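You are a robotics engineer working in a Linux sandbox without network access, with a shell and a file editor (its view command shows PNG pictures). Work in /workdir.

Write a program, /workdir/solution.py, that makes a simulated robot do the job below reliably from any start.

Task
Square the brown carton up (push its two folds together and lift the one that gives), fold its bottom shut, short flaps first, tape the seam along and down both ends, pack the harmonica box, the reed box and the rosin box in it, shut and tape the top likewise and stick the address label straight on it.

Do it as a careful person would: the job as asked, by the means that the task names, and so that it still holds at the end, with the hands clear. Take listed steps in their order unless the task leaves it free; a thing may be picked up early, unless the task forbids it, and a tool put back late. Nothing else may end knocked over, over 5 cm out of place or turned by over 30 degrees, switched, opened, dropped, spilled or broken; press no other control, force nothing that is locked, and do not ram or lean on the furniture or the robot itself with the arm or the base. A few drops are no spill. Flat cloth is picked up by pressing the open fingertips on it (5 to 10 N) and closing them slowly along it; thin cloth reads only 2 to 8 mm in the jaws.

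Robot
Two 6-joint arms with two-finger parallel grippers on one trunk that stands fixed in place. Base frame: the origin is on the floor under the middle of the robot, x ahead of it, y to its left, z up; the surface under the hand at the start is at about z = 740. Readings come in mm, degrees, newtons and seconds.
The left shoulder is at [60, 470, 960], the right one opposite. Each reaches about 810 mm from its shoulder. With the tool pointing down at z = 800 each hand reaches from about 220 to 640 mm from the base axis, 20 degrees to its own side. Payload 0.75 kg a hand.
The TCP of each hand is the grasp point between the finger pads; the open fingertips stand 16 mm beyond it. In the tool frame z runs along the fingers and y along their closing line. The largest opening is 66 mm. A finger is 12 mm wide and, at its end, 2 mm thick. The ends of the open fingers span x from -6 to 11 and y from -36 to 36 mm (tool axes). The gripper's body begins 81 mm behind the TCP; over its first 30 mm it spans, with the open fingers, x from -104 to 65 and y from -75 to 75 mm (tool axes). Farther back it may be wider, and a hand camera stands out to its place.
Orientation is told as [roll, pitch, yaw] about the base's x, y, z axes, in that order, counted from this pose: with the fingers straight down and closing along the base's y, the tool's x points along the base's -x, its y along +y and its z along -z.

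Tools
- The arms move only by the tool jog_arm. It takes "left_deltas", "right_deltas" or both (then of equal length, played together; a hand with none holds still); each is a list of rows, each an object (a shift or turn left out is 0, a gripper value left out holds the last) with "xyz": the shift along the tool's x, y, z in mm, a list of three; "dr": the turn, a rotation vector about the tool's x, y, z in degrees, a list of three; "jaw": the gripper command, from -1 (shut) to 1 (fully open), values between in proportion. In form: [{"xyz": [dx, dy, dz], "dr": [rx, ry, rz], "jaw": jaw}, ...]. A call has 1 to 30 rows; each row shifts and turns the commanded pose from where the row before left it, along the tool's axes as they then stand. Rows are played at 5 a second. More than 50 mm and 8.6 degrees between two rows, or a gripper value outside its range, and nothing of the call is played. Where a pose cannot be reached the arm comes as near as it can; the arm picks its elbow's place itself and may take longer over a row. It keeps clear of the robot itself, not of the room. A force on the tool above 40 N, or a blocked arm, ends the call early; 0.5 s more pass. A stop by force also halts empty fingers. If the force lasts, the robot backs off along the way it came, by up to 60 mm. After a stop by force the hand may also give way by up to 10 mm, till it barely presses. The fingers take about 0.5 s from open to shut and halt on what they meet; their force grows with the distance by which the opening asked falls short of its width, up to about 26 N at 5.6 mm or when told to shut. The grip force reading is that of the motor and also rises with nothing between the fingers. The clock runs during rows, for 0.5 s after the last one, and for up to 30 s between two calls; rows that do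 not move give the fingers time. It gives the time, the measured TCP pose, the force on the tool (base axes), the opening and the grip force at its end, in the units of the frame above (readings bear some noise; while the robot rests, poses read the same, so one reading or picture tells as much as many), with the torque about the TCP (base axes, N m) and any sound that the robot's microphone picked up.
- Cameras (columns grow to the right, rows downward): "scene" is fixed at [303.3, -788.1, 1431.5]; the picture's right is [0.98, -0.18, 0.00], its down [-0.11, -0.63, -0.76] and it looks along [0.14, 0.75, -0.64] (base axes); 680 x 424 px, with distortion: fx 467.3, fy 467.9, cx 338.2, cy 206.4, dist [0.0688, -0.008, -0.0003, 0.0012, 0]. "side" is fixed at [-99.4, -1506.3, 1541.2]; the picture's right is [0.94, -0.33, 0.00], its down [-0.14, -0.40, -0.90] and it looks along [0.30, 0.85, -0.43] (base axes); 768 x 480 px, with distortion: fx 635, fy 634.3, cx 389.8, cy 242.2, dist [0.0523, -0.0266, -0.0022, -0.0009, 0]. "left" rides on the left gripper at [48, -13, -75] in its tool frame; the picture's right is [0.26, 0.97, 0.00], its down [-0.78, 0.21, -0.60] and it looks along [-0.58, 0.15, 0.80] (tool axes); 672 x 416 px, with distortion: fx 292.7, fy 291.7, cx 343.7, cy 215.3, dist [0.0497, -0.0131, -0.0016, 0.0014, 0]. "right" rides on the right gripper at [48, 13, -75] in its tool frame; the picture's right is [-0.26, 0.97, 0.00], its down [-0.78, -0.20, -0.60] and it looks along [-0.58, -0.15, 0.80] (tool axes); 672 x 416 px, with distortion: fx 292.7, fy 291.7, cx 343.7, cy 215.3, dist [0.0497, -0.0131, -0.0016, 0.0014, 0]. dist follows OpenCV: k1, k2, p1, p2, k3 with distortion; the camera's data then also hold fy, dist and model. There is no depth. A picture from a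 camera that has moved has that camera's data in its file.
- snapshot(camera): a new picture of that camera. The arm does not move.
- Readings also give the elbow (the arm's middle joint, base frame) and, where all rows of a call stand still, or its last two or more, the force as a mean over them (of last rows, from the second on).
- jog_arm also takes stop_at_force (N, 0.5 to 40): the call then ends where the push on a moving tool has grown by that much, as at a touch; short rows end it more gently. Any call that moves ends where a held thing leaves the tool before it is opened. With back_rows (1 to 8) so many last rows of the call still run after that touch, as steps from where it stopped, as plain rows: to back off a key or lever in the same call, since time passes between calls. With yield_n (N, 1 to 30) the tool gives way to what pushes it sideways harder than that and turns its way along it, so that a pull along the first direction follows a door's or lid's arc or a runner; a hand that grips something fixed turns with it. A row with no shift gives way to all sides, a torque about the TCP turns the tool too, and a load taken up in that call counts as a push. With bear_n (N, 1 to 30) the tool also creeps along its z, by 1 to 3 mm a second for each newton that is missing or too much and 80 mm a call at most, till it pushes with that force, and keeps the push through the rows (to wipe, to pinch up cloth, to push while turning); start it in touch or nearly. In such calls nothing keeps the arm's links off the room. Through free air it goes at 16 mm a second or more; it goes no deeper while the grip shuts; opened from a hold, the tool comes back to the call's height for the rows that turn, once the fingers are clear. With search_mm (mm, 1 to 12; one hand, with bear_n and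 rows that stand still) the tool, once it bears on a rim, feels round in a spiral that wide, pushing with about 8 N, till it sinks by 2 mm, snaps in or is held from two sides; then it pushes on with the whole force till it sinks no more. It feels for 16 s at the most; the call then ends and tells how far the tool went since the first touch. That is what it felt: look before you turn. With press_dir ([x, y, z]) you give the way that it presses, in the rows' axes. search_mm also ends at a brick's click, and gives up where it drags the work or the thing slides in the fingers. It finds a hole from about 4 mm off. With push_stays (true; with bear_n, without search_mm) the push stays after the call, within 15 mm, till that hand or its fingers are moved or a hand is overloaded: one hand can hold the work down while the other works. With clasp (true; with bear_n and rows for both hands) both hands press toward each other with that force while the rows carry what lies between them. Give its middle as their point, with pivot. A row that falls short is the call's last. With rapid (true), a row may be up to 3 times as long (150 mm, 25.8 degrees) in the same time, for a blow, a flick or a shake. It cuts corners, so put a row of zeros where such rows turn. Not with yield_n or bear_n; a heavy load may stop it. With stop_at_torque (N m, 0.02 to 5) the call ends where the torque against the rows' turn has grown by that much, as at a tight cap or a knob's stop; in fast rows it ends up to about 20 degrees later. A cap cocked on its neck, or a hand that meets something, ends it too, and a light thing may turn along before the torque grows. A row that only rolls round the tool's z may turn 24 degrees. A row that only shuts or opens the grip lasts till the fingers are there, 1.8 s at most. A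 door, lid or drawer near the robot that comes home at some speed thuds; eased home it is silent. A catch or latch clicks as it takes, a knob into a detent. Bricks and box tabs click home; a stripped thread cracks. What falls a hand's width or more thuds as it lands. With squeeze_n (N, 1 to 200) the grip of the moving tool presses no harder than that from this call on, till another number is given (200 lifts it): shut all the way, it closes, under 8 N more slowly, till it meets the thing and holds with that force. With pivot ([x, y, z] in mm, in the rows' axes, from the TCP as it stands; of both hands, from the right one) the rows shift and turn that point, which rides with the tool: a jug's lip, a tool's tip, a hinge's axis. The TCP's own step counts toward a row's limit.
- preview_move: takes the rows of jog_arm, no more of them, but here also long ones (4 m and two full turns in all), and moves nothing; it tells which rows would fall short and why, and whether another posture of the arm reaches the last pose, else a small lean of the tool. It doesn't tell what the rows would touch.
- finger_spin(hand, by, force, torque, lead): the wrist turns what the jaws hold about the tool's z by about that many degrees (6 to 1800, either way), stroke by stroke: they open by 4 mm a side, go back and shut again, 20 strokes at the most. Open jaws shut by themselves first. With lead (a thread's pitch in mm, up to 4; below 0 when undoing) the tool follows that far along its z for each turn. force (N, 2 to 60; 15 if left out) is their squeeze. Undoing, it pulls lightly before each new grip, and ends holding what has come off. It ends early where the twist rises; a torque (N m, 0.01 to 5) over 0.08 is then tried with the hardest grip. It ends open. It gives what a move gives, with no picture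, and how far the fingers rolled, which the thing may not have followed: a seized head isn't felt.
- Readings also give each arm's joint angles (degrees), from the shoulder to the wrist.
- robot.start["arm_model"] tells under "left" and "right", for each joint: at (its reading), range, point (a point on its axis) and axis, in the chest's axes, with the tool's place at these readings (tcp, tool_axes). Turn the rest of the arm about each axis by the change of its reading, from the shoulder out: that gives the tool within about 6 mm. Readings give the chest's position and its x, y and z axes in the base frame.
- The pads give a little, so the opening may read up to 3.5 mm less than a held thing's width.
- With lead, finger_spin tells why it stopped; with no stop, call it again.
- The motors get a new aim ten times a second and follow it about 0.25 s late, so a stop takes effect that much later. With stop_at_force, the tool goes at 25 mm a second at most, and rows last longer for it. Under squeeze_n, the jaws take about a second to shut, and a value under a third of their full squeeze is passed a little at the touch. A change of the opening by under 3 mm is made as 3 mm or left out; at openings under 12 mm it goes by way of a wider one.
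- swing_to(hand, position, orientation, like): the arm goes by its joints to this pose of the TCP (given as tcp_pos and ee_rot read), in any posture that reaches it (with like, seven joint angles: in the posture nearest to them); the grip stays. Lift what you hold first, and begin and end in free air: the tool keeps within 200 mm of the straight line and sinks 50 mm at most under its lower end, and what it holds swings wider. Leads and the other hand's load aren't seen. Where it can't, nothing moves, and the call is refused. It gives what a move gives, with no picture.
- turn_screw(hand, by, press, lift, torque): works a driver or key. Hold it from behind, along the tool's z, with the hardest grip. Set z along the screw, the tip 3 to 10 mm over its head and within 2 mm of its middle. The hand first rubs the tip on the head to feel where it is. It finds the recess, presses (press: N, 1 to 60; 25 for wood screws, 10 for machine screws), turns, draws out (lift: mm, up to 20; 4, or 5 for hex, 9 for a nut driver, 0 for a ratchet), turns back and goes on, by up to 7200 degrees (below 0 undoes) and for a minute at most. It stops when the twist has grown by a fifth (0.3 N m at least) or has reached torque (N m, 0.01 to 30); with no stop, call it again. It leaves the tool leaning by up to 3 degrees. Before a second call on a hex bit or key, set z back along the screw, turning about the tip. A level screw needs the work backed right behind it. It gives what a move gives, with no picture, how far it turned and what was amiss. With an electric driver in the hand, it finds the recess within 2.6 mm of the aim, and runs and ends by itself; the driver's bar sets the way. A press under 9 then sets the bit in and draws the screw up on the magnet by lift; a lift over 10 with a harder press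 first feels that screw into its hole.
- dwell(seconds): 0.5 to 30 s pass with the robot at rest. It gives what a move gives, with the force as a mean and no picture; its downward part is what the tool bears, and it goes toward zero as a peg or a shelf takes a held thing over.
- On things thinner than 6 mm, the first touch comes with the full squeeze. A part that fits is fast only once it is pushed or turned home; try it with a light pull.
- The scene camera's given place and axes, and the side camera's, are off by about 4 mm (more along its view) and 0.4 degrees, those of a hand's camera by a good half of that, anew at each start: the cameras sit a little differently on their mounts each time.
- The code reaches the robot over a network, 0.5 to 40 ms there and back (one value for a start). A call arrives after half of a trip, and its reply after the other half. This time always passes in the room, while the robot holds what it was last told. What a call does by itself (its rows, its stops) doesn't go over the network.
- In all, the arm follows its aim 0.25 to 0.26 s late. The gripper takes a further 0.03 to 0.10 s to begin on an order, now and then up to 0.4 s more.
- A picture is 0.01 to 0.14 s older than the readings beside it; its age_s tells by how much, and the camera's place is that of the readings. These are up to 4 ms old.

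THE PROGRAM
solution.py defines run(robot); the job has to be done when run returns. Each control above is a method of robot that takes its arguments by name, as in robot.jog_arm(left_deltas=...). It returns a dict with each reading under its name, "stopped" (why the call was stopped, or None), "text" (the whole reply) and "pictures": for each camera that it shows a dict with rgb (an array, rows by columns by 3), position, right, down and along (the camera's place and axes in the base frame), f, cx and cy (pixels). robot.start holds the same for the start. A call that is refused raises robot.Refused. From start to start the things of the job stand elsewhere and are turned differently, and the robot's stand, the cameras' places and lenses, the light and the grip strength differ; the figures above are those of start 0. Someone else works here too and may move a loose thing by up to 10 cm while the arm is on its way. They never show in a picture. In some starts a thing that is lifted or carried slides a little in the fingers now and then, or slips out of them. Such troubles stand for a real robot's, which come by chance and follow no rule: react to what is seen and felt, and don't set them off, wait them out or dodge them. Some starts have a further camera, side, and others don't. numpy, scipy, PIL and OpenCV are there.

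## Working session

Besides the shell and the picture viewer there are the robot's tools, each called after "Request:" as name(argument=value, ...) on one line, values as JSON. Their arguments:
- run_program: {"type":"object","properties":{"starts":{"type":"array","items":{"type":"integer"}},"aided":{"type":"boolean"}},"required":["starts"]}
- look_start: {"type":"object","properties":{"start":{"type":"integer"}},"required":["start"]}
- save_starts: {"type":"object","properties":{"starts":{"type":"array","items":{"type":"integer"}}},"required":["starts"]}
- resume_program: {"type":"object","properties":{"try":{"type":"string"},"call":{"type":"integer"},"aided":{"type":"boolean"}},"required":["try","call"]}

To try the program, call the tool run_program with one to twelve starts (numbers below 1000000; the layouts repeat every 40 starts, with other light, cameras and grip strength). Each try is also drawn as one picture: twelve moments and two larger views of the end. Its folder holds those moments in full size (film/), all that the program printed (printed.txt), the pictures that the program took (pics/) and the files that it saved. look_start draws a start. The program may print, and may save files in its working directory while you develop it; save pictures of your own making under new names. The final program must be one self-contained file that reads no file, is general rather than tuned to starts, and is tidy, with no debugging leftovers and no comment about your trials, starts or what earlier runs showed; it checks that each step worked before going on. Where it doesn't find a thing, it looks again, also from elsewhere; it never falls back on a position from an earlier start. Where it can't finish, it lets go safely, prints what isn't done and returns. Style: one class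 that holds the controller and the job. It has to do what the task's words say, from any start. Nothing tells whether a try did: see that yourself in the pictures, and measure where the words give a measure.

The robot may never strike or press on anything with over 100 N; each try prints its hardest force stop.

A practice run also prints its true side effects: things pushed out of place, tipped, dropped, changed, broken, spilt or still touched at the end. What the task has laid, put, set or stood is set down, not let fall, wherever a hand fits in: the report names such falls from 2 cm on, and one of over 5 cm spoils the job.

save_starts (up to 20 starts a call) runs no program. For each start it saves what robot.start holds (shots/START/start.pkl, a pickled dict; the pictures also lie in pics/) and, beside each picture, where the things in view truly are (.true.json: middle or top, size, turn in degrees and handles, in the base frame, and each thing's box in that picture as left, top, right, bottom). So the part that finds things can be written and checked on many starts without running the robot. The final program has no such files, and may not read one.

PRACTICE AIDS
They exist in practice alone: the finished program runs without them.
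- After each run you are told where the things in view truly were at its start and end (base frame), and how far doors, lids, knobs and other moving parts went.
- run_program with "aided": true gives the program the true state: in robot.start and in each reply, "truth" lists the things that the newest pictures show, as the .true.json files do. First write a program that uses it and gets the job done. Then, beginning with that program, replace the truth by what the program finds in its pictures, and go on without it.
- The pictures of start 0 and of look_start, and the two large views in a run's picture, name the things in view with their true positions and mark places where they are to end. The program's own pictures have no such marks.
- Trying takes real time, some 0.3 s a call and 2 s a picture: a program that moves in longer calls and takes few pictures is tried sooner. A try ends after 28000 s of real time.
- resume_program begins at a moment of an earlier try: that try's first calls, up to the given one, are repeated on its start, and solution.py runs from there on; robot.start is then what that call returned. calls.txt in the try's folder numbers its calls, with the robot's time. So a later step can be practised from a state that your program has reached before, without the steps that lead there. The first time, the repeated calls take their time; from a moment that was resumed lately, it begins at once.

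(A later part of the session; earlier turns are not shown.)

```bash
cd /workdir; cat work/src/12_shapes.py work/src/20_ctl.py
```

```text
# ---- The shapes of things, as lists of convex solids in their own frames

def cuboid(xs, ys, zs):
    return np.array(list(itertools.product(xs, ys, zs)), float)


def drum(x, y, radius, zs):
    return np.array([(x + radius * cos(a), y + radius * sin(a), z) for a in range(0, 360, 15) for z in zs])


def panels(angle, upper, lower):
    """The walls and flaps of the standing carton about its middle, from its near wall round by the right one."""
    slant = 170 * vec(cos(angle), sin(angle), 0)
    corners = [vec(-120, -85, 0), vec(120, -85, 0), vec(120, -85, 0) + slant, vec(-120, -85, 0) + slant]
    solids = []
    for k, (length, half, direction) in enumerate(((240, WALL, 0), (170, 47, angle), (240, WALL, 180), (170, 47, angle + 180))):
        parts = [cuboid((0, length), (-3.5, 0), (-half, half))]
        for end, fold in ((1, upper[k]), (-1, lower[k])):
            flap = cuboid((3, length - 3), (-1.75, 1.75), (0, end * 86)) @ rx(-end * fold).T
            parts.append(flap + (0, -1.75, end * half))
        solids += [corners[k] + solid @ rz(direction).T for solid in parts]
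    return solids


def flat_shape():
    """What is seen of the flat carton from above, about the middle of its underside."""
    def plate(xs, ys):
        return np.array([(x, y, np.interp(x, (-205, -35), (7, 13))) for x in xs for y in ys])

    return ([plate((-205, -35), (-47, 47)), plate((-35, 205), (-WALL, WALL))]
            + [solid for s in (-1, 1) for solid in (plate((-202, -38), (47 * s, 133 * s)), plate((-32, 202), (WALL * s, 136.5 * s)),
                                                    cuboid((-202, -38), (125 * s, 136.5 * s), (3.5,)))])


def tube_shape(angle):
    return [solid @ rx(90).T + TUBE[0] for solid in panels(angle, (0,) * 4, (0,) * 4)]


def upturned_shape(*flaps):
    return [solid - WALL * UP for solid in panels(90, flaps, (0,) * 4)]


def upright_shape(*flaps):
    return [solid - WALL * UP for solid in panels(90, flaps, (90,) * 4)]


def box_shape(*size):
    return [cuboid(*[(0.4 - length / 2, length / 2 - 0.4) for length in size])]


def gun_shape():
    """The blue parts of the tape gun: its handle and the hub of its roll."""
    return [cuboid((-153, -24), (-26.5, -6.5), (-14, 14)), drum(38, 9.5, 37, (24,))]


def label_shape():
    return [cuboid((-57, 57), (-38, 38), (0,))]


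def thing(shape, colour, frame, extras=(), spread=(50, 50, 0, 0, 0, 30)):
    """Something to find. spread tells how far it may be shifted along and turned about its own axes from frame.
    Of its shape's extras, the angles of the carton's walls and of its open flaps are found as well."""
    loose = [shape is tube_shape or shape is not box_shape and angle < 75 for angle in extras]
    return SimpleNamespace(shape=shape, colour=colour, frame=frame, extras=vec(*extras), agreement=0,
                           spread=vec(*spread, *25 * vec(*loose)))


def moved(known, frame):
    return thing(known.shape, known.colour, frame, known.extras)


def small_box(name, frame, height):
    """One of the small boxes on the table under frame, lying so that it has this height."""
    size = [length for length in ITEMS[name] if length != height] + [height]
    return thing(box_shape, ITEM_COLOURS[name], level(*frame[0][:2], TABLE + height / 2, yaw_of(frame)), size)


def footprint(box, frame, margin=0):
    return carried(frame, rim_of(box.extras[0] / 2, box.extras[1] / 2 + margin, (0,)))


# ---- Pictures

def project(view, eye, points):
    """The pixels at which a camera sees points."""
    local = (points - eye[0]) @ eye[1]
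    x, y = (local[:, :2] / np.maximum(local[:, 2:], 1)).T
    k1, k2, p1, p2, k3 = view.distortion
    square = np.minimum(x * x + y * y, 3)
    gain = 1 + square * (k1 + square * (k2 + square * k3))
    return view.centre + view.focal * np.column_stack([x * gain + 2 * p1 * x * y + p2 * (square + 2 * x * x),
                                                      y * gain + 2 * p2 * x * y + p1 * (square + 2 * y * y)])


def sample(image, pixels, beyond=0):
    """An image's values at an array of rows of pixels."""
    return cv2.remap(image, np.clip(pixels, -99, 9999).astype(np.float32), None, cv2.INTER_LINEAR, borderValue=(beyond,) * 3)


def likeness(view, colour):
    """An image that is about 1 where a picture has a colour, and 0 or less where it is grey or has another hue."""
    if colour not in view.likeness:
        red, green, blue = cv2.split(view.balanced)
        if colour == "white":
            view.likeness[colour] = 2 * np.minimum(np.minimum(red, green), blue) - 2
        else:
            hue, strength = HUES[colour]
            along = (red - green) * cos(hue) + (green - blue) * sin(hue)
            across = cv2.blur((red - green) * sin(hue) - (green - blue) * cos(hue), (3, 3))
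            view.likeness[colour] = np.maximum(along - 3 * np.maximum(np.abs(across) - 0.04 - 0.2 * along, 0), -0.03) / strength
            if colour in ITEM_COLOURS.values():  # the print on the small boxes is filled in
                view.likeness[colour] = cv2.morphologyEx(view.likeness[colour], cv2.MORPH_CLOSE, np.ones((9, 9)))
    return view.likeness[colour]


def outline(solids, eye, spacing):
    """Points on the outline of solids as eye sees them: for each two corners, and how far it lies from one to the other."""
    local = (np.vstack(solids) - eye[0]) @ eye[1]
    flat = local[:, :2] / np.maximum(local[:, 2:], 1)
    firsts = np.cumsum([0] + [len(solid) for solid in solids])
    rings = [a + cv2.convexHull(flat[a:b].astype(np.float32), returnPoints=False)[:, 0]
             for a, b in zip(firsts, firsts[1:]) if local[a:b, 2].min() > 20]
    found = [(i, j, (k + 0.5) / count) for ring in rings for i, j in zip(ring, np.roll(ring, -1))
             for count in [min(round(np.linalg.norm(flat[j] - flat[i]) / spacing + 0.3), 20)] for k in range(count)]
    i, j, share = np.array(found).reshape(-1, 3).T
    i, j = i.astype(int), j.astype(int)
    seen = local[i] + share[:, None] * (local[j] - local[i])
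    outward = (flat[j] - flat[i])[:, ::-1] * (1, -1)
    beside = seen[:, :2] / seen[:, 2:] + 0.25 * spacing * outward / np.linalg.norm(outward, axis=1, keepdims=True)
    free = np.ones(len(i), bool)
    for ring in rings:
        sides = flat[np.roll(ring, -1)] - flat[ring]
        free &= (((beside[:, None] - flat[ring]) * sides[:, ::-1] * (1, -1)).sum(axis=2) > 0).any(axis=1)
    return i[free], j[free], share[free, None]


def edges(view, colour, pixels, outward, reach):
    """For each pixel how far outward the colour ends most sharply, whether it does end, and whether it is in sight."""
    steps = np.arange(-reach - 2, reach + 2.1, 0.5)
    lines = pixels[:, None] + outward[:, None] * steps[:, None]
    values, hidden = sample(likeness(view, colour), lines), sample(view.hidden, lines, 1) > 0
    barred = sample(0 * view.hidden, lines, 1) > 0 if colour == "white" or reach <= 3 else hidden
    values = np.minimum(values, 1.4)
    drop = (values[:, 1:-7] + values[:, 2:-6] + values[:, 3:-5] - values[:, 5:-3] - values[:, 6:-2] - values[:, 7:-1]) / 3
    clean = (values[:, 8:] < 0.55 * values[:, :-8]) & ~barred[:, 8:] & ~barred[:, :-8]
    best = np.clip(np.argmax(drop * clean * (1 - 0.4 * np.abs(steps[4:-4]) / reach), axis=1), 1, drop.shape[1] - 2)
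    rows = np.arange(len(best))
    before, at, after = (drop[rows, best + k] for k in (-1, 0, 1))
    fine = np.clip(0.5 * (before - after) / np.minimum(before - 2 * at + after, -1e-6), -1, 1)
    away, found, middle = steps[4 + best] + 0.5 * fine, clean[rows, best] & (at > 0.12), len(steps) // 2
    return away, found, ~hidden[:, middle - 4:middle + 5].any(axis=1) | found & (np.abs(away) < 1.5)


class Packer:
    """Drives the two arms, finds the things in the pictures and does the job."""

    def __init__(self, robot):
        self.robot = robot
        self.last = dict(robot.start)
        self.random = np.random.default_rng(0)
        self.offset = {h: np.zeros(6) for h in HANDS}  # true joint angles minus read ones
        self.shift = {h: np.zeros(3) for h in HANDS}  # the shoulder's true place minus its given one
        self.bias = {h: np.zeros(6) for h in HANDS}  # where the joints rest beyond what sag() tells
        self.play = {h: np.zeros(6) for h in HANDS}  # the way each joint last moved
        self.burden = {h: (0, np.zeros(3)) for h in HANDS}  # the weight that a hand carries, and its middle
        self.aimed = {h: self.joints(h) for h in HANDS}
        self.command = {h: forward(h, self.drive(h, self.aimed[h], 0)) for h in HANDS}
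        self.anchored = {h: False for h in HANDS}  # whether the robot is known to hold self.command
        self.load = {h: np.zeros((0, 4)) for h in HANDS}  # what a hand carries, as balls
        self.mount = {h: seen_from(self.pose(h), camera_pose(robot.start["pictures"][h])) for h in HANDS}
        self.skew = {camera: np.zeros(6) for camera in robot.start["pictures"]}  # how each camera is off its given pose
        self.grey = {}  # the table's colour in each camera
        self.things = {}
        self.hoped = []  # how the carton may be after the step in hand
        self.done = set()  # the steps that have been taken
        self.holds = {h: None for h in HANDS}  # the name of what a hand carries
        self.grasp = {}  # a hand's pose in the frame of what it carries
        self.handled = None  # the name of the loose thing that the step in hand is about
        self.heard = []  # the sounds so far
        self.home = None  # where the gun belongs
        self.edge, self.end = None, None  # the x of the table's near edge, and the y of its left end
        self.room = {"table": block((500, 0, TABLE - 200), (2000, 3000, 400)),
                     "shelf": block((-100, 0, 690), (566, 1300, 288)),
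                     "wall": block((500, 900, 1000), (3000, 500, 2000))}

    # ---- Moving the arms

    def call(self, name, **arguments):
        reply = getattr(self.robot, name)(**arguments)
        self.last.update(reply)
        self.heard += " ".join(re.findall("heard: (.*)", reply["text"])).replace(",", " ").split()
        return reply

    def joints(self, hand):
        return np.delete(vec(*self.last[hand + "_joint angles"]), 2) + self.offset[hand]

    def pose(self, hand):
        """Where the tool is: its reading, corrected by what the pictures have told of the arm."""
        q = self.joints(hand)
        (p0, axes0), (p1, axes1) = forward(hand, q - self.offset[hand]), shifted(forward(hand, q), self.shift[hand])
        roll, pitch, yaw = self.last[hand + "_ee_rot"]
        return self.last[hand + "_tcp_pos"] + p1 - p0, axes1 @ axes0.T @ rz(yaw) @ ry(pitch) @ rx(roll) @ DOWN

    def goal(self, hand):
        return shifted(forward(hand, self.aimed[hand]), self.shift[hand])

    def postures(self, hand, pose):
        return inverse(hand, shifted(pose, -self.shift[hand]))

    def miss(self, hand):
        """How far something keeps the tool from its goal."""
        return self.pose(hand)[0] - self.goal(hand)[0]

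    def gap(self, hand):
        return self.last[hand + "_finger_gap"]

    def drive(self, hand, q, play):
        """The joint command under which the arm comes to rest at q."""
        weight, middle = self.burden[hand]
        return (q - self.offset[hand] - self.bias[hand] - sag(hand, q) + FRICTION_LAG * play
                + give(hand, q, weight * UP, middle))

    def play_joints(self, paths, hold=0, **options):
        """Plays equally long lists of joint angles, one a hand."""
        paths = {h: list(qs) + [qs[-1]] * hold for h, qs in paths.items()}
        for first in range(0, len(next(iter(paths.values()))), 30):
            rows = {hand: [] for hand in paths}
            for hand, qs in paths.items():
                for q in qs[first:first + 30]:
                    self.play[hand] = np.clip(self.play[hand] + (q - self.aimed[hand]) * 4, -1, 1)
                    (p0, axes0), (p1, axes1) = self.command[hand], forward(hand, self.drive(hand, q, self.play[hand]))
                    rows[hand].append({"xyz": (axes0.T @ (p1 - p0)).tolist(), "dr": turn_between(axes0, axes1).tolist()})
                    self.command[hand], self.aimed[hand] = (p1, axes1), q
            self.jog(rows, **options)

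    def jog(self, rows, **options):
        """Plays rows, a list a hand. Raises if the robot stops them."""
        try:
            stopped = self.call("jog_arm", **{hand + "_deltas": rows[hand] for hand in rows}, **options)["stopped"]
        except self.robot.Refused as refusal:
            stopped = str(refusal)
        if stopped:
            for hand in rows:
                self.aimed[hand], self.play[hand], self.anchored[hand] = self.joints(hand), np.zeros(6), False
                self.command[hand] = forward(hand, self.drive(hand, self.aimed[hand], 0))
            raise RuntimeError("a move was stopped: " + stopped)

    def chain(self, ways, begin, step, angle):
        """Joint angles, a list a hand, from begin along lists of poses in straight lines and small steps. Also gives
        the places of the poses in these lists. None where a pose can't be reached without a jump."""
        paths, marks = {h: [begin[h]] for h in ways}, [0]
        for k in range(len(next(iter(ways.values())))):
            starts = {h: forward(h, paths[h][-1]) for h in ways}
            moves = {h: (ways[h][k][0] - self.shift[h] - p, turn_between(axes, ways[h][k][1])) for h, (p, axes) in starts.items()}
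            full = 1 / math.ceil(max(max(np.linalg.norm(d) / step, np.linalg.norm(w) / angle, 1) - 1e-6
                                     for d, w in moves.values()))
            done, stride = 0, full
            while done < 1 - 1e-6:
                share, found = min(done + stride, 1), {}
                for h, (p, axes) in starts.items():
                    pose = p + share * moves[h][0], axes @ turn(share * moves[h][1])
                    found[h] = next((q for q in inverse(h, pose) if np.abs(q - paths[h][-1]).max() < 2 * angle + 4), None)
                if any(q is None for q in found.values()):
                    stride /= 2
                    if stride < full / 10:
                        return None
                    continue
                done, stride = share, min(2 * stride, full)
                for h in ways:
                    paths[h].append(found[h])
            marks.append(len(paths[h]) - 1)
        return paths, marks

    def follow(self, ways, step=20, angle=5, **options):
        """Takes one hand or both along lists of poses in straight lines."""
        found = self.chain(ways, self.aimed, step, angle)
        if not found:
            raise RuntimeError("a pose is out of reach")
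        if len(found[1]) > 1:
            self.play_joints({h: path[1:] for h, path in found[0].items()}, **options)

    def go(self, hand, *poses, **options):
        self.follow({hand: poses}, **options)

    def nudge(self, hand, by, **options):
        self.go(hand, shifted(self.goal(hand), by), **options)

    def settle(self, poses, rounds=2, axes=(1, 1, 1)):
        """Brings the tools' points to those of these poses, along the base's axes named, by aiming beyond them."""
        for _ in range(rounds):
            lacks = {h: (pose[0] - self.pose(h)[0]) * axes for h, pose in poses.items()}
            if max(np.linalg.norm(lack) for lack in lacks.values()) < 1:
                break
            aims = {h: np.clip(self.goal(h)[0] + lacks[h], pose[0] - 20, pose[0] + 20) for h, pose in poses.items()}
            self.follow({h: [shifted(self.goal(h), (aims[h] - self.goal(h)[0]) * axes)] for h in poses}, step=6, hold=1)

    def grip(self, gaps, **options):
        """Sets the opening of one hand or both."""
        self.jog({hand: [{"jaw": 2 * gap / OPENING - 1}] * 3 for hand, gap in gaps.items()}, **options)

    def learn(self, hand):
        """In free air: takes what the arm is off its goal into the next commands."""
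        self.bias[hand] += 0.6 * np.clip(self.joints(hand) - self.aimed[hand], -3, 3)

    def swing(self, hand, target):
        """In free air: moves the arm by its joints, and so sets its command outright, which rows only add to."""
        q = self.drive(hand, target, self.play[hand])
        position, axes = forward(hand, q)
        angles = Rotation.from_matrix(axes @ DOWN.T).as_euler("xyz", degrees=True)
        try:
            reply = self.call("swing_to", hand=hand, position=position.tolist(), orientation=angles.tolist(),
                              like=np.insert(q, 2, 0).tolist())
        except self.robot.Refused as refusal:
            self.note("swing refused", refusal)
            return False
        self.aimed[hand], self.command[hand], self.anchored[hand] = target, (position, axes), not reply["stopped"]
        return True

    def adopt(self, hand):
        """Goes on from where the arm is, after it has failed to follow."""
        self.aimed[hand], self.play[hand], self.anchored[hand] = self.joints(hand), np.zeros(6), False
        if not self.swing(hand, self.aimed[hand]):
            raise RuntimeError(f"the {hand} arm doesn't follow")

    # ---- Keeping clear of things

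    def balls(self, hand, q, gap=None):
        """The arm and what it carries as balls (x, y, z, radius) in the base frame."""
        (tcp, axes), elbow, wrist, _ = linkage(hand, q)
        finger = FINGER + (0, (self.gap(hand) if gap is None else gap) / 2, 0, 0)
        tool = carried((tcp, axes), np.vstack([finger, finger * (1, -1, 1, 1), GRIPPER, self.load[hand]]))
        links = np.vstack([np.linspace(wrist, elbow, 7), np.linspace(elbow, SHOULDER[hand], 6)[1:]])
        return np.vstack([tool, np.column_stack([links, np.full(len(links), 45)])]) + (*self.shift[hand], 0)

    def clearance(self, hand, q, ignore=(), other=None, fingers=True, gap=None):
        """The least distance from the arm to the room, to its own upper part and to the other arm's balls."""
        balls = self.balls(hand, q, gap)[0 if fingers else 2 * len(FINGER):]
        column = [(*SHOULDER[h][:2], z, 85) for h in HANDS for z in (860, 930)]
        return min(room_between(balls, self.obstacles(*ignore)), distance(balls[:-12], np.vstack([balls[-5:], column])) - 10,
                   math.inf if other is None else distance(balls, other) - 10)

    def obstacles(self, *ignore):
        return [box for name, boxes in self.room.items() if name not in ignore for box in boxes]

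    def other_arm(self, hand):
        return self.balls(OTHER[hand], self.aimed[OTHER[hand]])

    def route(self, hand, target):
        """The legs, as pairs of joint angles, of a way through free air to target."""
        start, other = self.aimed[hand], self.other_arm(hand)
        ends = [(forward(hand, q)[0], self.clearance(hand, q, other=other) - 3) for q in (start, target)]

        def clear(q):
            tcp = forward(hand, q)[0]
            need = min([30] + [room + 0.15 * np.linalg.norm(tcp - place) for place, room in ends])
            return self.clearance(hand, q, other=other) >= need

        def free(a, b):
            path = [q for leg in legs(a, b) for q in strides(hand, *leg)]
            return all(clear(q) for q in path[3::4]) and all(clear(q) for q in path)

        def exits(q):
            poses = [shifted(backed(forward(hand, q), back), rise * UP) for back, rise in ((0, 60), (50, 30), (0, 150), (80, 100))]
            return ([c for pose in poses for c in inverse(hand, pose) if np.abs(c - q).max() < 60]
                    + [vec(q[0], -15, 110, *q[3:]), vec(15, -25, 115, *q[3:])])

        nodes, fresh, known = [start, target], exits(start) + exits(target), {}
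        for spread in np.linspace(1, 3, 6):
            nodes += [q for q in fresh if slack(q) > 5 and abs(q[4]) > 14 and clear(q)]
            costs = np.array([[20 + np.abs((b - a) * (2, 2, 1.5, 1, 1, 0.7)).max() + 60 * (a[4] * b[4] < 0) for b in nodes]
                              for a in nodes])
            while True:
                for edge, fine in known.items():
                    costs[edge] *= fine
                before = dijkstra(costs, indices=0, return_predecessors=True)[1]
                if before[1] < 0:
                    break
                edges = [(before[1], 1)]
                while edges[0][0]:
                    edges.insert(0, (before[edges[0][0]], edges[0][0]))
                for i, j in edges:
                    if (i, j) not in known:
                        known[i, j] = known[j, i] = free(nodes[i], nodes[j])
                    if not known[i, j]:
                        break
                else:
                    return [leg for i, j in edges for leg in legs(nodes[i], nodes[j])]
            fresh = [start + self.random.random() * (target - start) + vec(0, -12, -8, 0, 0, 0)
                     + spread * self.random.normal(0, (12, 12, 12, 25, 25, 25)) for _ in range(25)]
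        raise RuntimeError(f"the {hand} arm finds no free way")

    def travel(self, hand, target):
        """Takes the arm through free air to these joint angles."""
        for _ in range(3):
            for straightens, group in itertools.groupby(self.route(hand, target), lambda leg: leg[0][4] * leg[1][4] < 0):
                path = [q for leg in group for q in strides(hand, *leg)]
                if not (straightens and self.swing(hand, path[-1])):
                    self.play_joints({hand: path})
                if np.abs(self.joints(hand) - path[-1]).max() > 12:
                    self.note("astray", self.joints(hand), path[-1])
                    self.adopt(hand)
                    break
            else:
                if not self.anchored[hand]:
                    self.swing(hand, target)
                self.learn(hand)
                return
        raise RuntimeError(f"the {hand} arm doesn't get where it is sent")

    def rate(self, hand, poses, ignore=(), gap=None, other=None, absent=()):
        """The best way to hold the arm along poses, as a score and the joint angles at each; under 0 it won't do."""
        ways = [(-1000, [self.aimed[hand]])]
        for first in self.postures(hand, poses[0]) if all(self.postures(hand, pose) for pose in poses) else ():
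            found = self.chain({hand: poses[1:]}, {hand: first}, 60, 15)
            if not found:
                continue
            path = found[0][hand]
            score = min(min(slack(q) - 4, abs(q[4]) - 10, (q[2] - 26) * 0.7, 25) for q in path)
            if score > 0:
                room = min(self.clearance(hand, q, ignore, other, False, gap) for q in path)
                score = min(score, room - 3, self.clearance(hand, first, absent, other, True, gap) - 5)
            ways.append((score, [path[k] for k in found[1]]))
        return max(ways, key=lambda way: self.handiness(hand, *way))

    def handiness(self, hand, score, path):
        """A score, raised a little if the arm hasn't far to go."""
        return score + (score > 0) * 10 / (1 + np.abs(path[0] - self.aimed[hand]).max() / 100)

    def best_score(self, hand, way, options=((),), **checks):
        return max(self.rate(hand, way(*option), **checks)[0] for option in options)

    def ready(self, way, options, common=((),), **checks):
        """Takes one arm or both to the beginning of those poses way(hand, *common option, *own option) that suit them
        best and keep them apart. Gives these poses and their options, by hands."""
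        def rated(hand, shared):
            other = self.other_arm(hand) if len(options) == 1 else None
            entries = [(*self.rate(hand, way(hand, *shared, *own), other=other, **checks), (*shared, *own)) for own in options[hand]]
            return [SimpleNamespace(hand=hand, score=self.handiness(hand, score, path), first=path[0], option=option,
                                    balls=[self.balls(hand, q) for q in path])
                    for score, path, option in sorted(entries, key=lambda entry: -self.handiness(hand, *entry[:2]))[:8] if score >= 0]

        def merit(plans):
            rooms = [distance(a, b) - 5 for a, b in zip(plans[0].balls, plans[1].balls)] if plans[1:] else []
            return min([plan.score for plan in plans] + rooms) + 0.01 * sum(plan.score for plan in plans)

        choices = [plans for shared in common for plans in itertools.product(*[rated(hand, shared) for hand in options])]
        plans = max(choices, key=merit, default=None)
        if plans is None or merit(plans) < 0:
            raise RuntimeError("there is no room or reach for the next move")
        self.note("chosen", *[(plan.hand, plan.option) for plan in plans], "score %.0f" % merit(plans))
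        if plans[1:] and self.clearance(plans[0].hand, plans[0].first, tuple(self.room), self.other_arm(plans[0].hand)) < 40:
            self.clear_for(plans[0].hand)
        for plan in plans:
            self.travel(plan.hand, plan.first)
        return {plan.hand: way(plan.hand, *plan.option) for plan in plans}, {plan.hand: plan.option for plan in plans}

    def ready_one(self, hand, way, options=((),), **checks):
        ways, chosen = self.ready(lambda _, *option: way(*option), {hand: list(options)}, **checks)
        return ways[hand], chosen[hand]

    def clear_for(self, hand):
        """Takes the other arm out of the way."""
        self.travel(OTHER[hand], REST)
```

```bash
cd /workdir; cat work/src/30_see.py work/src/35_survey.py
```

```text
    # ---- Finding things

    def snap(self, camera):
        """Takes a picture. Its colours are divided by the table's, and what the dark arms hide is marked."""
        picture = self.call("snapshot", camera=camera)["pictures"][camera]
        view = SimpleNamespace(camera=camera, told=camera_pose(picture), distortion=picture.get("dist", [0] * 5),
                               focal=vec(picture["f"], picture.get("fy", picture["f"])), centre=vec(picture["cx"], picture["cy"]),
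                               read=self.joints(camera) - self.offset[camera] if camera in HANDS else None,
                               rgb=picture["rgb"])
        if camera in self.grey:
            self.balance(view)
        return view

    def balance(self, view):
        view.balanced, view.likeness = cv2.GaussianBlur(view.rgb / self.grey[view.camera], (0, 0), 0.6), {}
        dark = (view.balanced.max(axis=2) < 0.5) & (np.ptp(view.balanced, axis=2) < 0.1)
        thick = cv2.morphologyEx(dark.astype(np.uint8), cv2.MORPH_OPEN, np.ones((7, 7)))
        view.hidden = cv2.dilate(thick, np.ones((5, 5))).astype(np.float32)

    def learn_grey(self, views):
        """Takes the colour of the table as each camera sees it."""
        for camera in {view.camera for view in views}:
            colours = np.vstack([self.from_above(view, view.rgb, TABLE)[20:70].reshape(-1, 3) for view in views if view.camera == camera])
            colours = colours[colours.min(axis=1) > 60].astype(np.float32)
            least_brown = colours[np.argsort(colours[:, 0] / colours[:, 2])]
            self.grey[camera] = np.median(least_brown[len(colours) // 10:len(colours) // 2], axis=0)
        for view in views:
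            self.balance(view)

    def eye(self, view, arm=None, skew=None):
        """Where the camera truly was."""
        camera = view.camera
        skew = self.skew[camera] if skew is None else skew
        pose = placed(view.told, (skew[:3], turn(skew[3:])))
        if camera not in HANDS:
            return pose
        offset, shift = (self.offset[camera], self.shift[camera]) if arm is None else (arm[:6], arm[6:])
        return placed(shifted(forward(camera, view.read + offset), shift), seen_from(forward(camera, view.read), pose))

    def from_above(self, view, image, height, beyond=0):
        """An image of a view, laid out on the level GRID at a height."""
        points = np.column_stack([GRID.reshape(-1, 2), np.full(GRID.size // 2, height)])
        return sample(image, project(view, self.eye(view), points).reshape(GRID.shape), beyond)

    def search(self, sought, views, within=2000, turns=range(0, 360, 6)):
        """Sets a thing that stands level to the place and turn at which it best shows its colour, and its surroundings don't."""
        solids = sought.shape(*sought.extras)
        lines = np.array([pair for solid in solids for pair in itertools.combinations(0.9 * solid + 0.1 * solid.mean(axis=0), 2)])
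        lengths = np.linalg.norm(lines[:, 1] - lines[:, 0], axis=1)
        lines = lines[self.random.choice(len(lines), 100, p=lengths / lengths.sum())]
        corners = np.vstack(solids)
        ring = np.array([corners[np.argmax(corners @ (way + UP / 100))] + 20 * way for way in (rz(a)[0] for a in range(5, 366, 15))])
        along = np.cumsum([0, *np.linalg.norm(np.diff(ring, axis=0), axis=1)])
        around = np.column_stack([np.interp(np.linspace(0, along[-1], 40), along, values) for values in ring.T])
        points = np.vstack([lines[:, 0] + self.random.random((100, 1)) * (lines[:, 1] - lines[:, 0]), around])
        weights = [1 / len(lines)] * len(lines) + [-0.5 / len(around)] * len(around)
        heights = np.round(points[:, 2] / 15) * 15 + sought.frame[0][2]
        maps = {}
        for height in set(heights):
            sight = [1 - self.from_above(view, view.hidden, height, 1) for view in views]
            shown = [np.clip(1.6 * self.from_above(view, likeness(view, sought.colour), height) - 0.3, 0, 1) for view in views]
            maps[height] = np.sum(np.multiply(sight, shown), axis=0) / (np.sum(sight, axis=0) + 0.3)
        allowed = np.linalg.norm(GRID - sought.frame[0][:2], axis=2) < within
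        best = 0, sought.frame
        for axes in (rz(angle) @ sought.frame[1] for angle in turns):
            score = allowed * sum(weight * cv2.warpAffine(maps[height], vec((1, 0, -y), (0, 1, -x)), GRID.shape[1::-1])
                                  for weight, height, (x, y, _) in zip(weights, heights, points @ axes.T / CELL))
            if score.max() > best[0]:
                best = score.max(), (vec(*GRID.reshape(-1, 2)[score.argmax()], sought.frame[0][2]), axes)
        sought.frame = best[1]
        return best[0]

    def fit(self, things, views, reaches=(14, 10, 7, 4, 3, 3), calibrate=False):
        """Moves things, and if asked the cameras and arms, till the things' outlines lie on the pictures' edges."""
        hands, cameras = (HANDS, sorted(self.grey)) if calibrate else ((), ())
        spreads = [each.spread for each in things] + [ARM_SPREAD for _ in hands] + [SKEW_SPREAD[int(c in HANDS)] for c in cameras]
        splits = np.cumsum([len(s) for s in spreads])[:-1]
        spread = np.concatenate(spreads)
        values = np.concatenate([0 * each.spread for each in things] + [np.append(self.offset[h], self.shift[h]) for h in hands]
                                + [self.skew[c] for c in cameras])
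        changes = np.diag(spread)[spread > 0]

        def state(values):
            parts = iter(np.split(values, splits))
            poses = [(placed(each.frame, (v[:3], turn(v[3:6]))), each.extras + v[6:]) for each, v in zip(things, parts)]
            return poses, dict(zip(hands, parts)), dict(zip(cameras, parts))

        def scene(values):
            poses, arms, skews = state(values)
            return ([[frame[0] + solid @ frame[1].T for solid in each.shape(*extras)] for each, (frame, extras) in zip(things, poses)],
                    [self.eye(view, arms.get(view.camera), skews.get(view.camera)) for view in views])

        def misses(values):
            solids, eyes = scene(values)
            corners = [np.vstack(shape) for shape in solids]
            return np.concatenate([[]] + [((project(views[v], eyes[v], corners[t][i] + share * (corners[t][j] - corners[t][i]))
                                            - pixels) * outward).sum(axis=1) for t, v, i, j, share, pixels, outward in matches])

        for reach in reaches:
            solids, eyes = scene(values)
            matches, counts = [], np.zeros((len(things), 2))
            for (t, each), (v, view) in itertools.product(enumerate(things), enumerate(views)):
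                i, j, share = outline(solids[t], eyes[v], 8 / view.focal[0])
                if not len(i):
                    continue
                corners = np.vstack(solids[t])
                pixels, ahead = (project(view, eyes[v], corners[i] + s * (corners[j] - corners[i])) for s in (share, share + 0.01))
                outward = (ahead - pixels)[:, ::-1] * (1, -1) / (np.linalg.norm(ahead - pixels, axis=1, keepdims=True) + 1e-9)
                away, found, in_sight = edges(view, each.colour, pixels, outward, reach)
                counts[t] += np.sum(found & in_sight & (np.abs(away) < 1.5)), np.sum(in_sight)
                matches.append((t, v, *[a[found] for a in (i, j, share, pixels + away[:, None] * outward, outward)]))
            errors = misses(values)
            slopes = np.column_stack([(misses(values + 1e-3 * change) - errors) * 1e3 for change in changes])
            step = np.zeros(len(changes))
            for soft in (0.3 + reach / 8) * vec(4, 2, 1, 1, 1, 1):
                weighted = slopes.T / (1 + ((errors + slopes @ step) / soft) ** 2)
                step = -np.linalg.solve(weighted @ slopes + np.eye(len(step)), weighted @ errors + values[spread > 0] / spread[spread > 0])
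            values = values + step @ changes
        poses, arms, skews = state(values)
        self.debug = matches, misses(values), scene(values)
        for each, pose, (agreeing, in_sight) in zip(things, poses, counts):
            (each.frame, each.extras), each.agreement = pose, agreeing / (in_sight + 5)
        for hand, arm in arms.items():
            self.aimed[hand] = self.aimed[hand] + arm[:6] - self.offset[hand]
            self.offset[hand], self.shift[hand] = arm[:6], arm[6:]
        self.skew.update(skews)

    def register(self, name, found):
        """Keeps a thing that was found, and takes it as an obstacle."""
        self.things[name] = found
        if name in ("gun", "label"):
            self.room[name] = blocks(found.frame, *(GUN_BOXES if name == "gun" else FEEDER_BOXES))
        else:
            corners = np.vstack(found.shape(*found.extras))
            self.room[name] = blocks(found.frame, ((corners.max(axis=0) + corners.min(axis=0)) / 2, np.ptp(corners, axis=0)))

    def find(self, sought, views, within=2000, twins=(0,)):
        """Searches and fits a thing. Of its turns by twins, which look much alike, it keeps the one that fits best."""
        self.search(sought, views, within)
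        tries = [moved(sought, (sought.frame[0], sought.frame[1] @ rz(twin))) for twin in twins]
        for each in tries:
            self.fit([each], views)
        return max(tries, key=lambda each: each.agreement)

    def fixed_views(self):
        return [self.snap(camera) for camera in self.skew if camera not in HANDS]

    def look(self, hand, target, sights):
        """Takes a picture of target with a hand's camera, from the best of sights: azimuth, tilt and distance."""
        place, axes = self.mount[hand]

        def way(azimuth, tilt, reach, roll):
            sight = lean(azimuth, tilt, roll)
            tool = sight @ rz(90) @ rx(-10) @ axes.T
            return [(target - reach * sight[:, 2] - tool @ place, tool)]

        options = [(*sight, roll) for sight in sights for roll in (0, 45, -45, 90, -90)]
        self.ready_one(hand, way, options)
        return self.snap(hand)

    def looks(self, target, hands, aside=0):
        """Pictures of target from the hands, with open fingers, and from the fixed cameras."""
        if any(self.gap(hand) < 60 for hand in hands):
            self.grip({hand: OPENING for hand in hands})
        views = []
        for hand in hands:
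            azimuth = heading(target - SHOULDER[hand]) + aside
            views.append(self.look(hand, target, [(azimuth + by, tilt, 470) for by in (0, -15, 15) for tilt in (35, 48)]))
        return views + self.fixed_views()

    def identify(self, guesses, views):
        """The guess that fits the pictures best, once it is fitted; None if none fits, even after a search. The first
        guess, which is the likeliest, wins a near tie."""
        def merit(entry):
            return entry[1].agreement + 0.04 * (entry[0] is guesses[0])

        def best_of(tries):
            for _, each in tries:
                self.fit([each], views)
            return max(tries, key=merit)

        for within in (0, 150, 2000):
            tries = [(each, moved(each, each.frame)) for each in guesses]
            for _, each in tries if within else ():
                self.search(each, views, within, sorted(range(-88, 90, 4), key=abs))
            best = best_of(tries)
            rivals = [(each, moved(each, best[1].frame)) for each in guesses if each.shape is best[1].shape is not box_shape]
            if rivals[1:]:
                best = max(best, best_of(rivals), key=merit)
            if best[1].agreement > 0.5:
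                return best[1]
        return None

    def locate(self, name, *guesses, hands=HANDS):
        """Looks at a thing, if need be from several sides. It is expected as one of guesses, or else as it last was."""
        guesses = guesses or [self.things[name]]
        self.register(name, guesses[0])
        frame, views = guesses[0].frame, []
        for aside in (0, 35, -35):
            views += self.looks(frame[0] + frame[1] @ np.vstack(guesses[0].shape(*guesses[0].extras)).mean(axis=0), hands, aside)
            found = self.identify(guesses, views)
            if found:
                self.register(name, found)
                return found
        raise RuntimeError(f"the {name} isn't found")

    def glance(self, name, *hands):
        """Looks at a thing from where the hands are, and gives its place."""
        found = self.identify([self.things[name]], [self.snap(hand) for hand in hands] + self.fixed_views())
        if found:
            self.register(name, found)
        return self.things[name].frame

    def confirm(self, name, *hands):
        """Checks that a thing has stayed in its place, and gives this. Raises if it hasn't."""
        before = self.things[name].frame
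        if any(apart(self.glance(name, *hands), before) > (12, 8)):
            raise RuntimeError(f"the {name} has moved")
        return self.things[name].frame

    def in_hand(self, hand, spread):
        """Looks how what a hand holds lies in it, and gives the hand's pose in its frame."""
        known = self.things[self.holds[hand]]
        held = thing(known.shape, known.colour, placed(self.pose(hand), seen_from(self.grasp[hand], ORIGIN)), (), spread)
        self.fit([held], [self.snap(camera) for camera in self.skew])
        if held.agreement < 0.3:
            raise RuntimeError(f"the {self.holds[hand]} isn't seen in the {hand} hand")
        return seen_from(held.frame, self.pose(hand))

    def hope_for(self, shape=None, frame=None, extras=None):
        """Notes a way in which the step in hand may leave the carton."""
        now = self.things["carton"]
        self.hoped.append(thing(shape or now.shape, "brown", frame or now.frame, now.extras if extras is None else extras))

    def review(self):
        """Looks at what has become of the carton."""
        hoped, self.hoped = self.hoped, []
        self.locate("carton", *hoped, self.things["carton"])

    def survey(self):
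        """Looks the table over, finds the things, and learns from their outlines how the arms and cameras are off."""
        self.room["unseen"] = block((500, 0, 780), (900, 1500, 80)) + block((820, -250, 880), (400, 700, 300))
        self.travel(RIGHT, REST)
        views = []
        for jitter in (0, 5):
            for hand in HANDS:
                for q in SURVEY[hand]:
                    self.travel(hand, q + jitter * vec(1, -1, -1, 1, 1, 1))
                    views.append(self.snap(hand))
                self.travel(hand, REST)
            views += self.fixed_views()
            if self.find_all(views):
                break
        else:
            raise RuntimeError("not all things were found")
        del self.room["unseen"]
        self.home = self.things["gun"].frame
        self.map_table(views)

    def find_all(self, views):
        self.learn_grey(views)
        flat = thing(flat_shape, "brown", level(0, 0, TABLE, 0))
        self.search(flat, views, turns=range(0, 180, 4))
        flats = [thing(flat_shape, "brown", (flat.frame[0], flat.frame[1] @ rz(about))) for about in (0, 180)]
        for each in flats:
            self.fit([each], views, (25, 18, 12, 8, 5, 4), calibrate=True)
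        found = {"carton": max(flats, key=lambda each: each.agreement)}
        self.fit([found["carton"]], views, (12, 8, 5), calibrate=True)
        for name, size in ITEMS.items():
            found[name] = self.find(small_box(name, ORIGIN, size[2]), views, twins=(0, 90))
        found["gun"] = self.find(thing(gun_shape, "blue", level(0, 0, TABLE + 29, 0)), views)
        found["label"] = label = self.find(thing(label_shape, "white", level(0, 0, TABLE + 75, 0)), views)
        label.frame = level(*label.frame[0], wrap(yaw_of(label.frame), 180))
        self.fit(list(found.values()), views, (5, 4, 3), calibrate=True)
        for name, each in found.items():
            self.register(name, each)
        return min(each.agreement for each in found.values()) > 0.45

    def map_table(self, views):
        """Finds the bare table and its near edge, and takes whatever else stands at its far side as an obstacle."""
        colours = np.array([self.from_above(view, view.balanced, TABLE) for view in views])
        sight = np.array([self.from_above(view, view.hidden, TABLE, 1) == 0 for view in views])
        shade = colours.mean(axis=3)
        grey = sight & (np.ptp(colours, axis=3) < 0.07 * shade) & (np.abs(shade - 1) < 0.35)
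        bare = cv2.medianBlur((grey.sum(axis=0) > 0.3 * sight.sum(axis=0)).astype(np.uint8), 5)
        first = np.argmax(bare[:, 25:-25].mean(axis=1) > 0.3)
        self.edge = GRID[first, 0, 0] - CELL / 2
        self.end = GRID[0, bare[first + 3:first + 50].mean(axis=0) > 0.4, 1].max(initial=385)
        known = [box for name in self.things for box in self.room[name]]
        other = [(x, y) for x, y in GRID[1::3, 1::3][cv2.dilate(bare, np.ones((5, 5)))[1::3, 1::3] == 0]
                 if x > self.edge + 400 and room_between(vec((x, y, TABLE, 0)), known) > 45]
        self.room["clutter"] = [box for middle in range(-700, 461, 60)
                                for box in block((190 + min([x for x, y in other if abs(y - middle) <= 30] + [900]), middle, 880), (400, 60, 280))]
```

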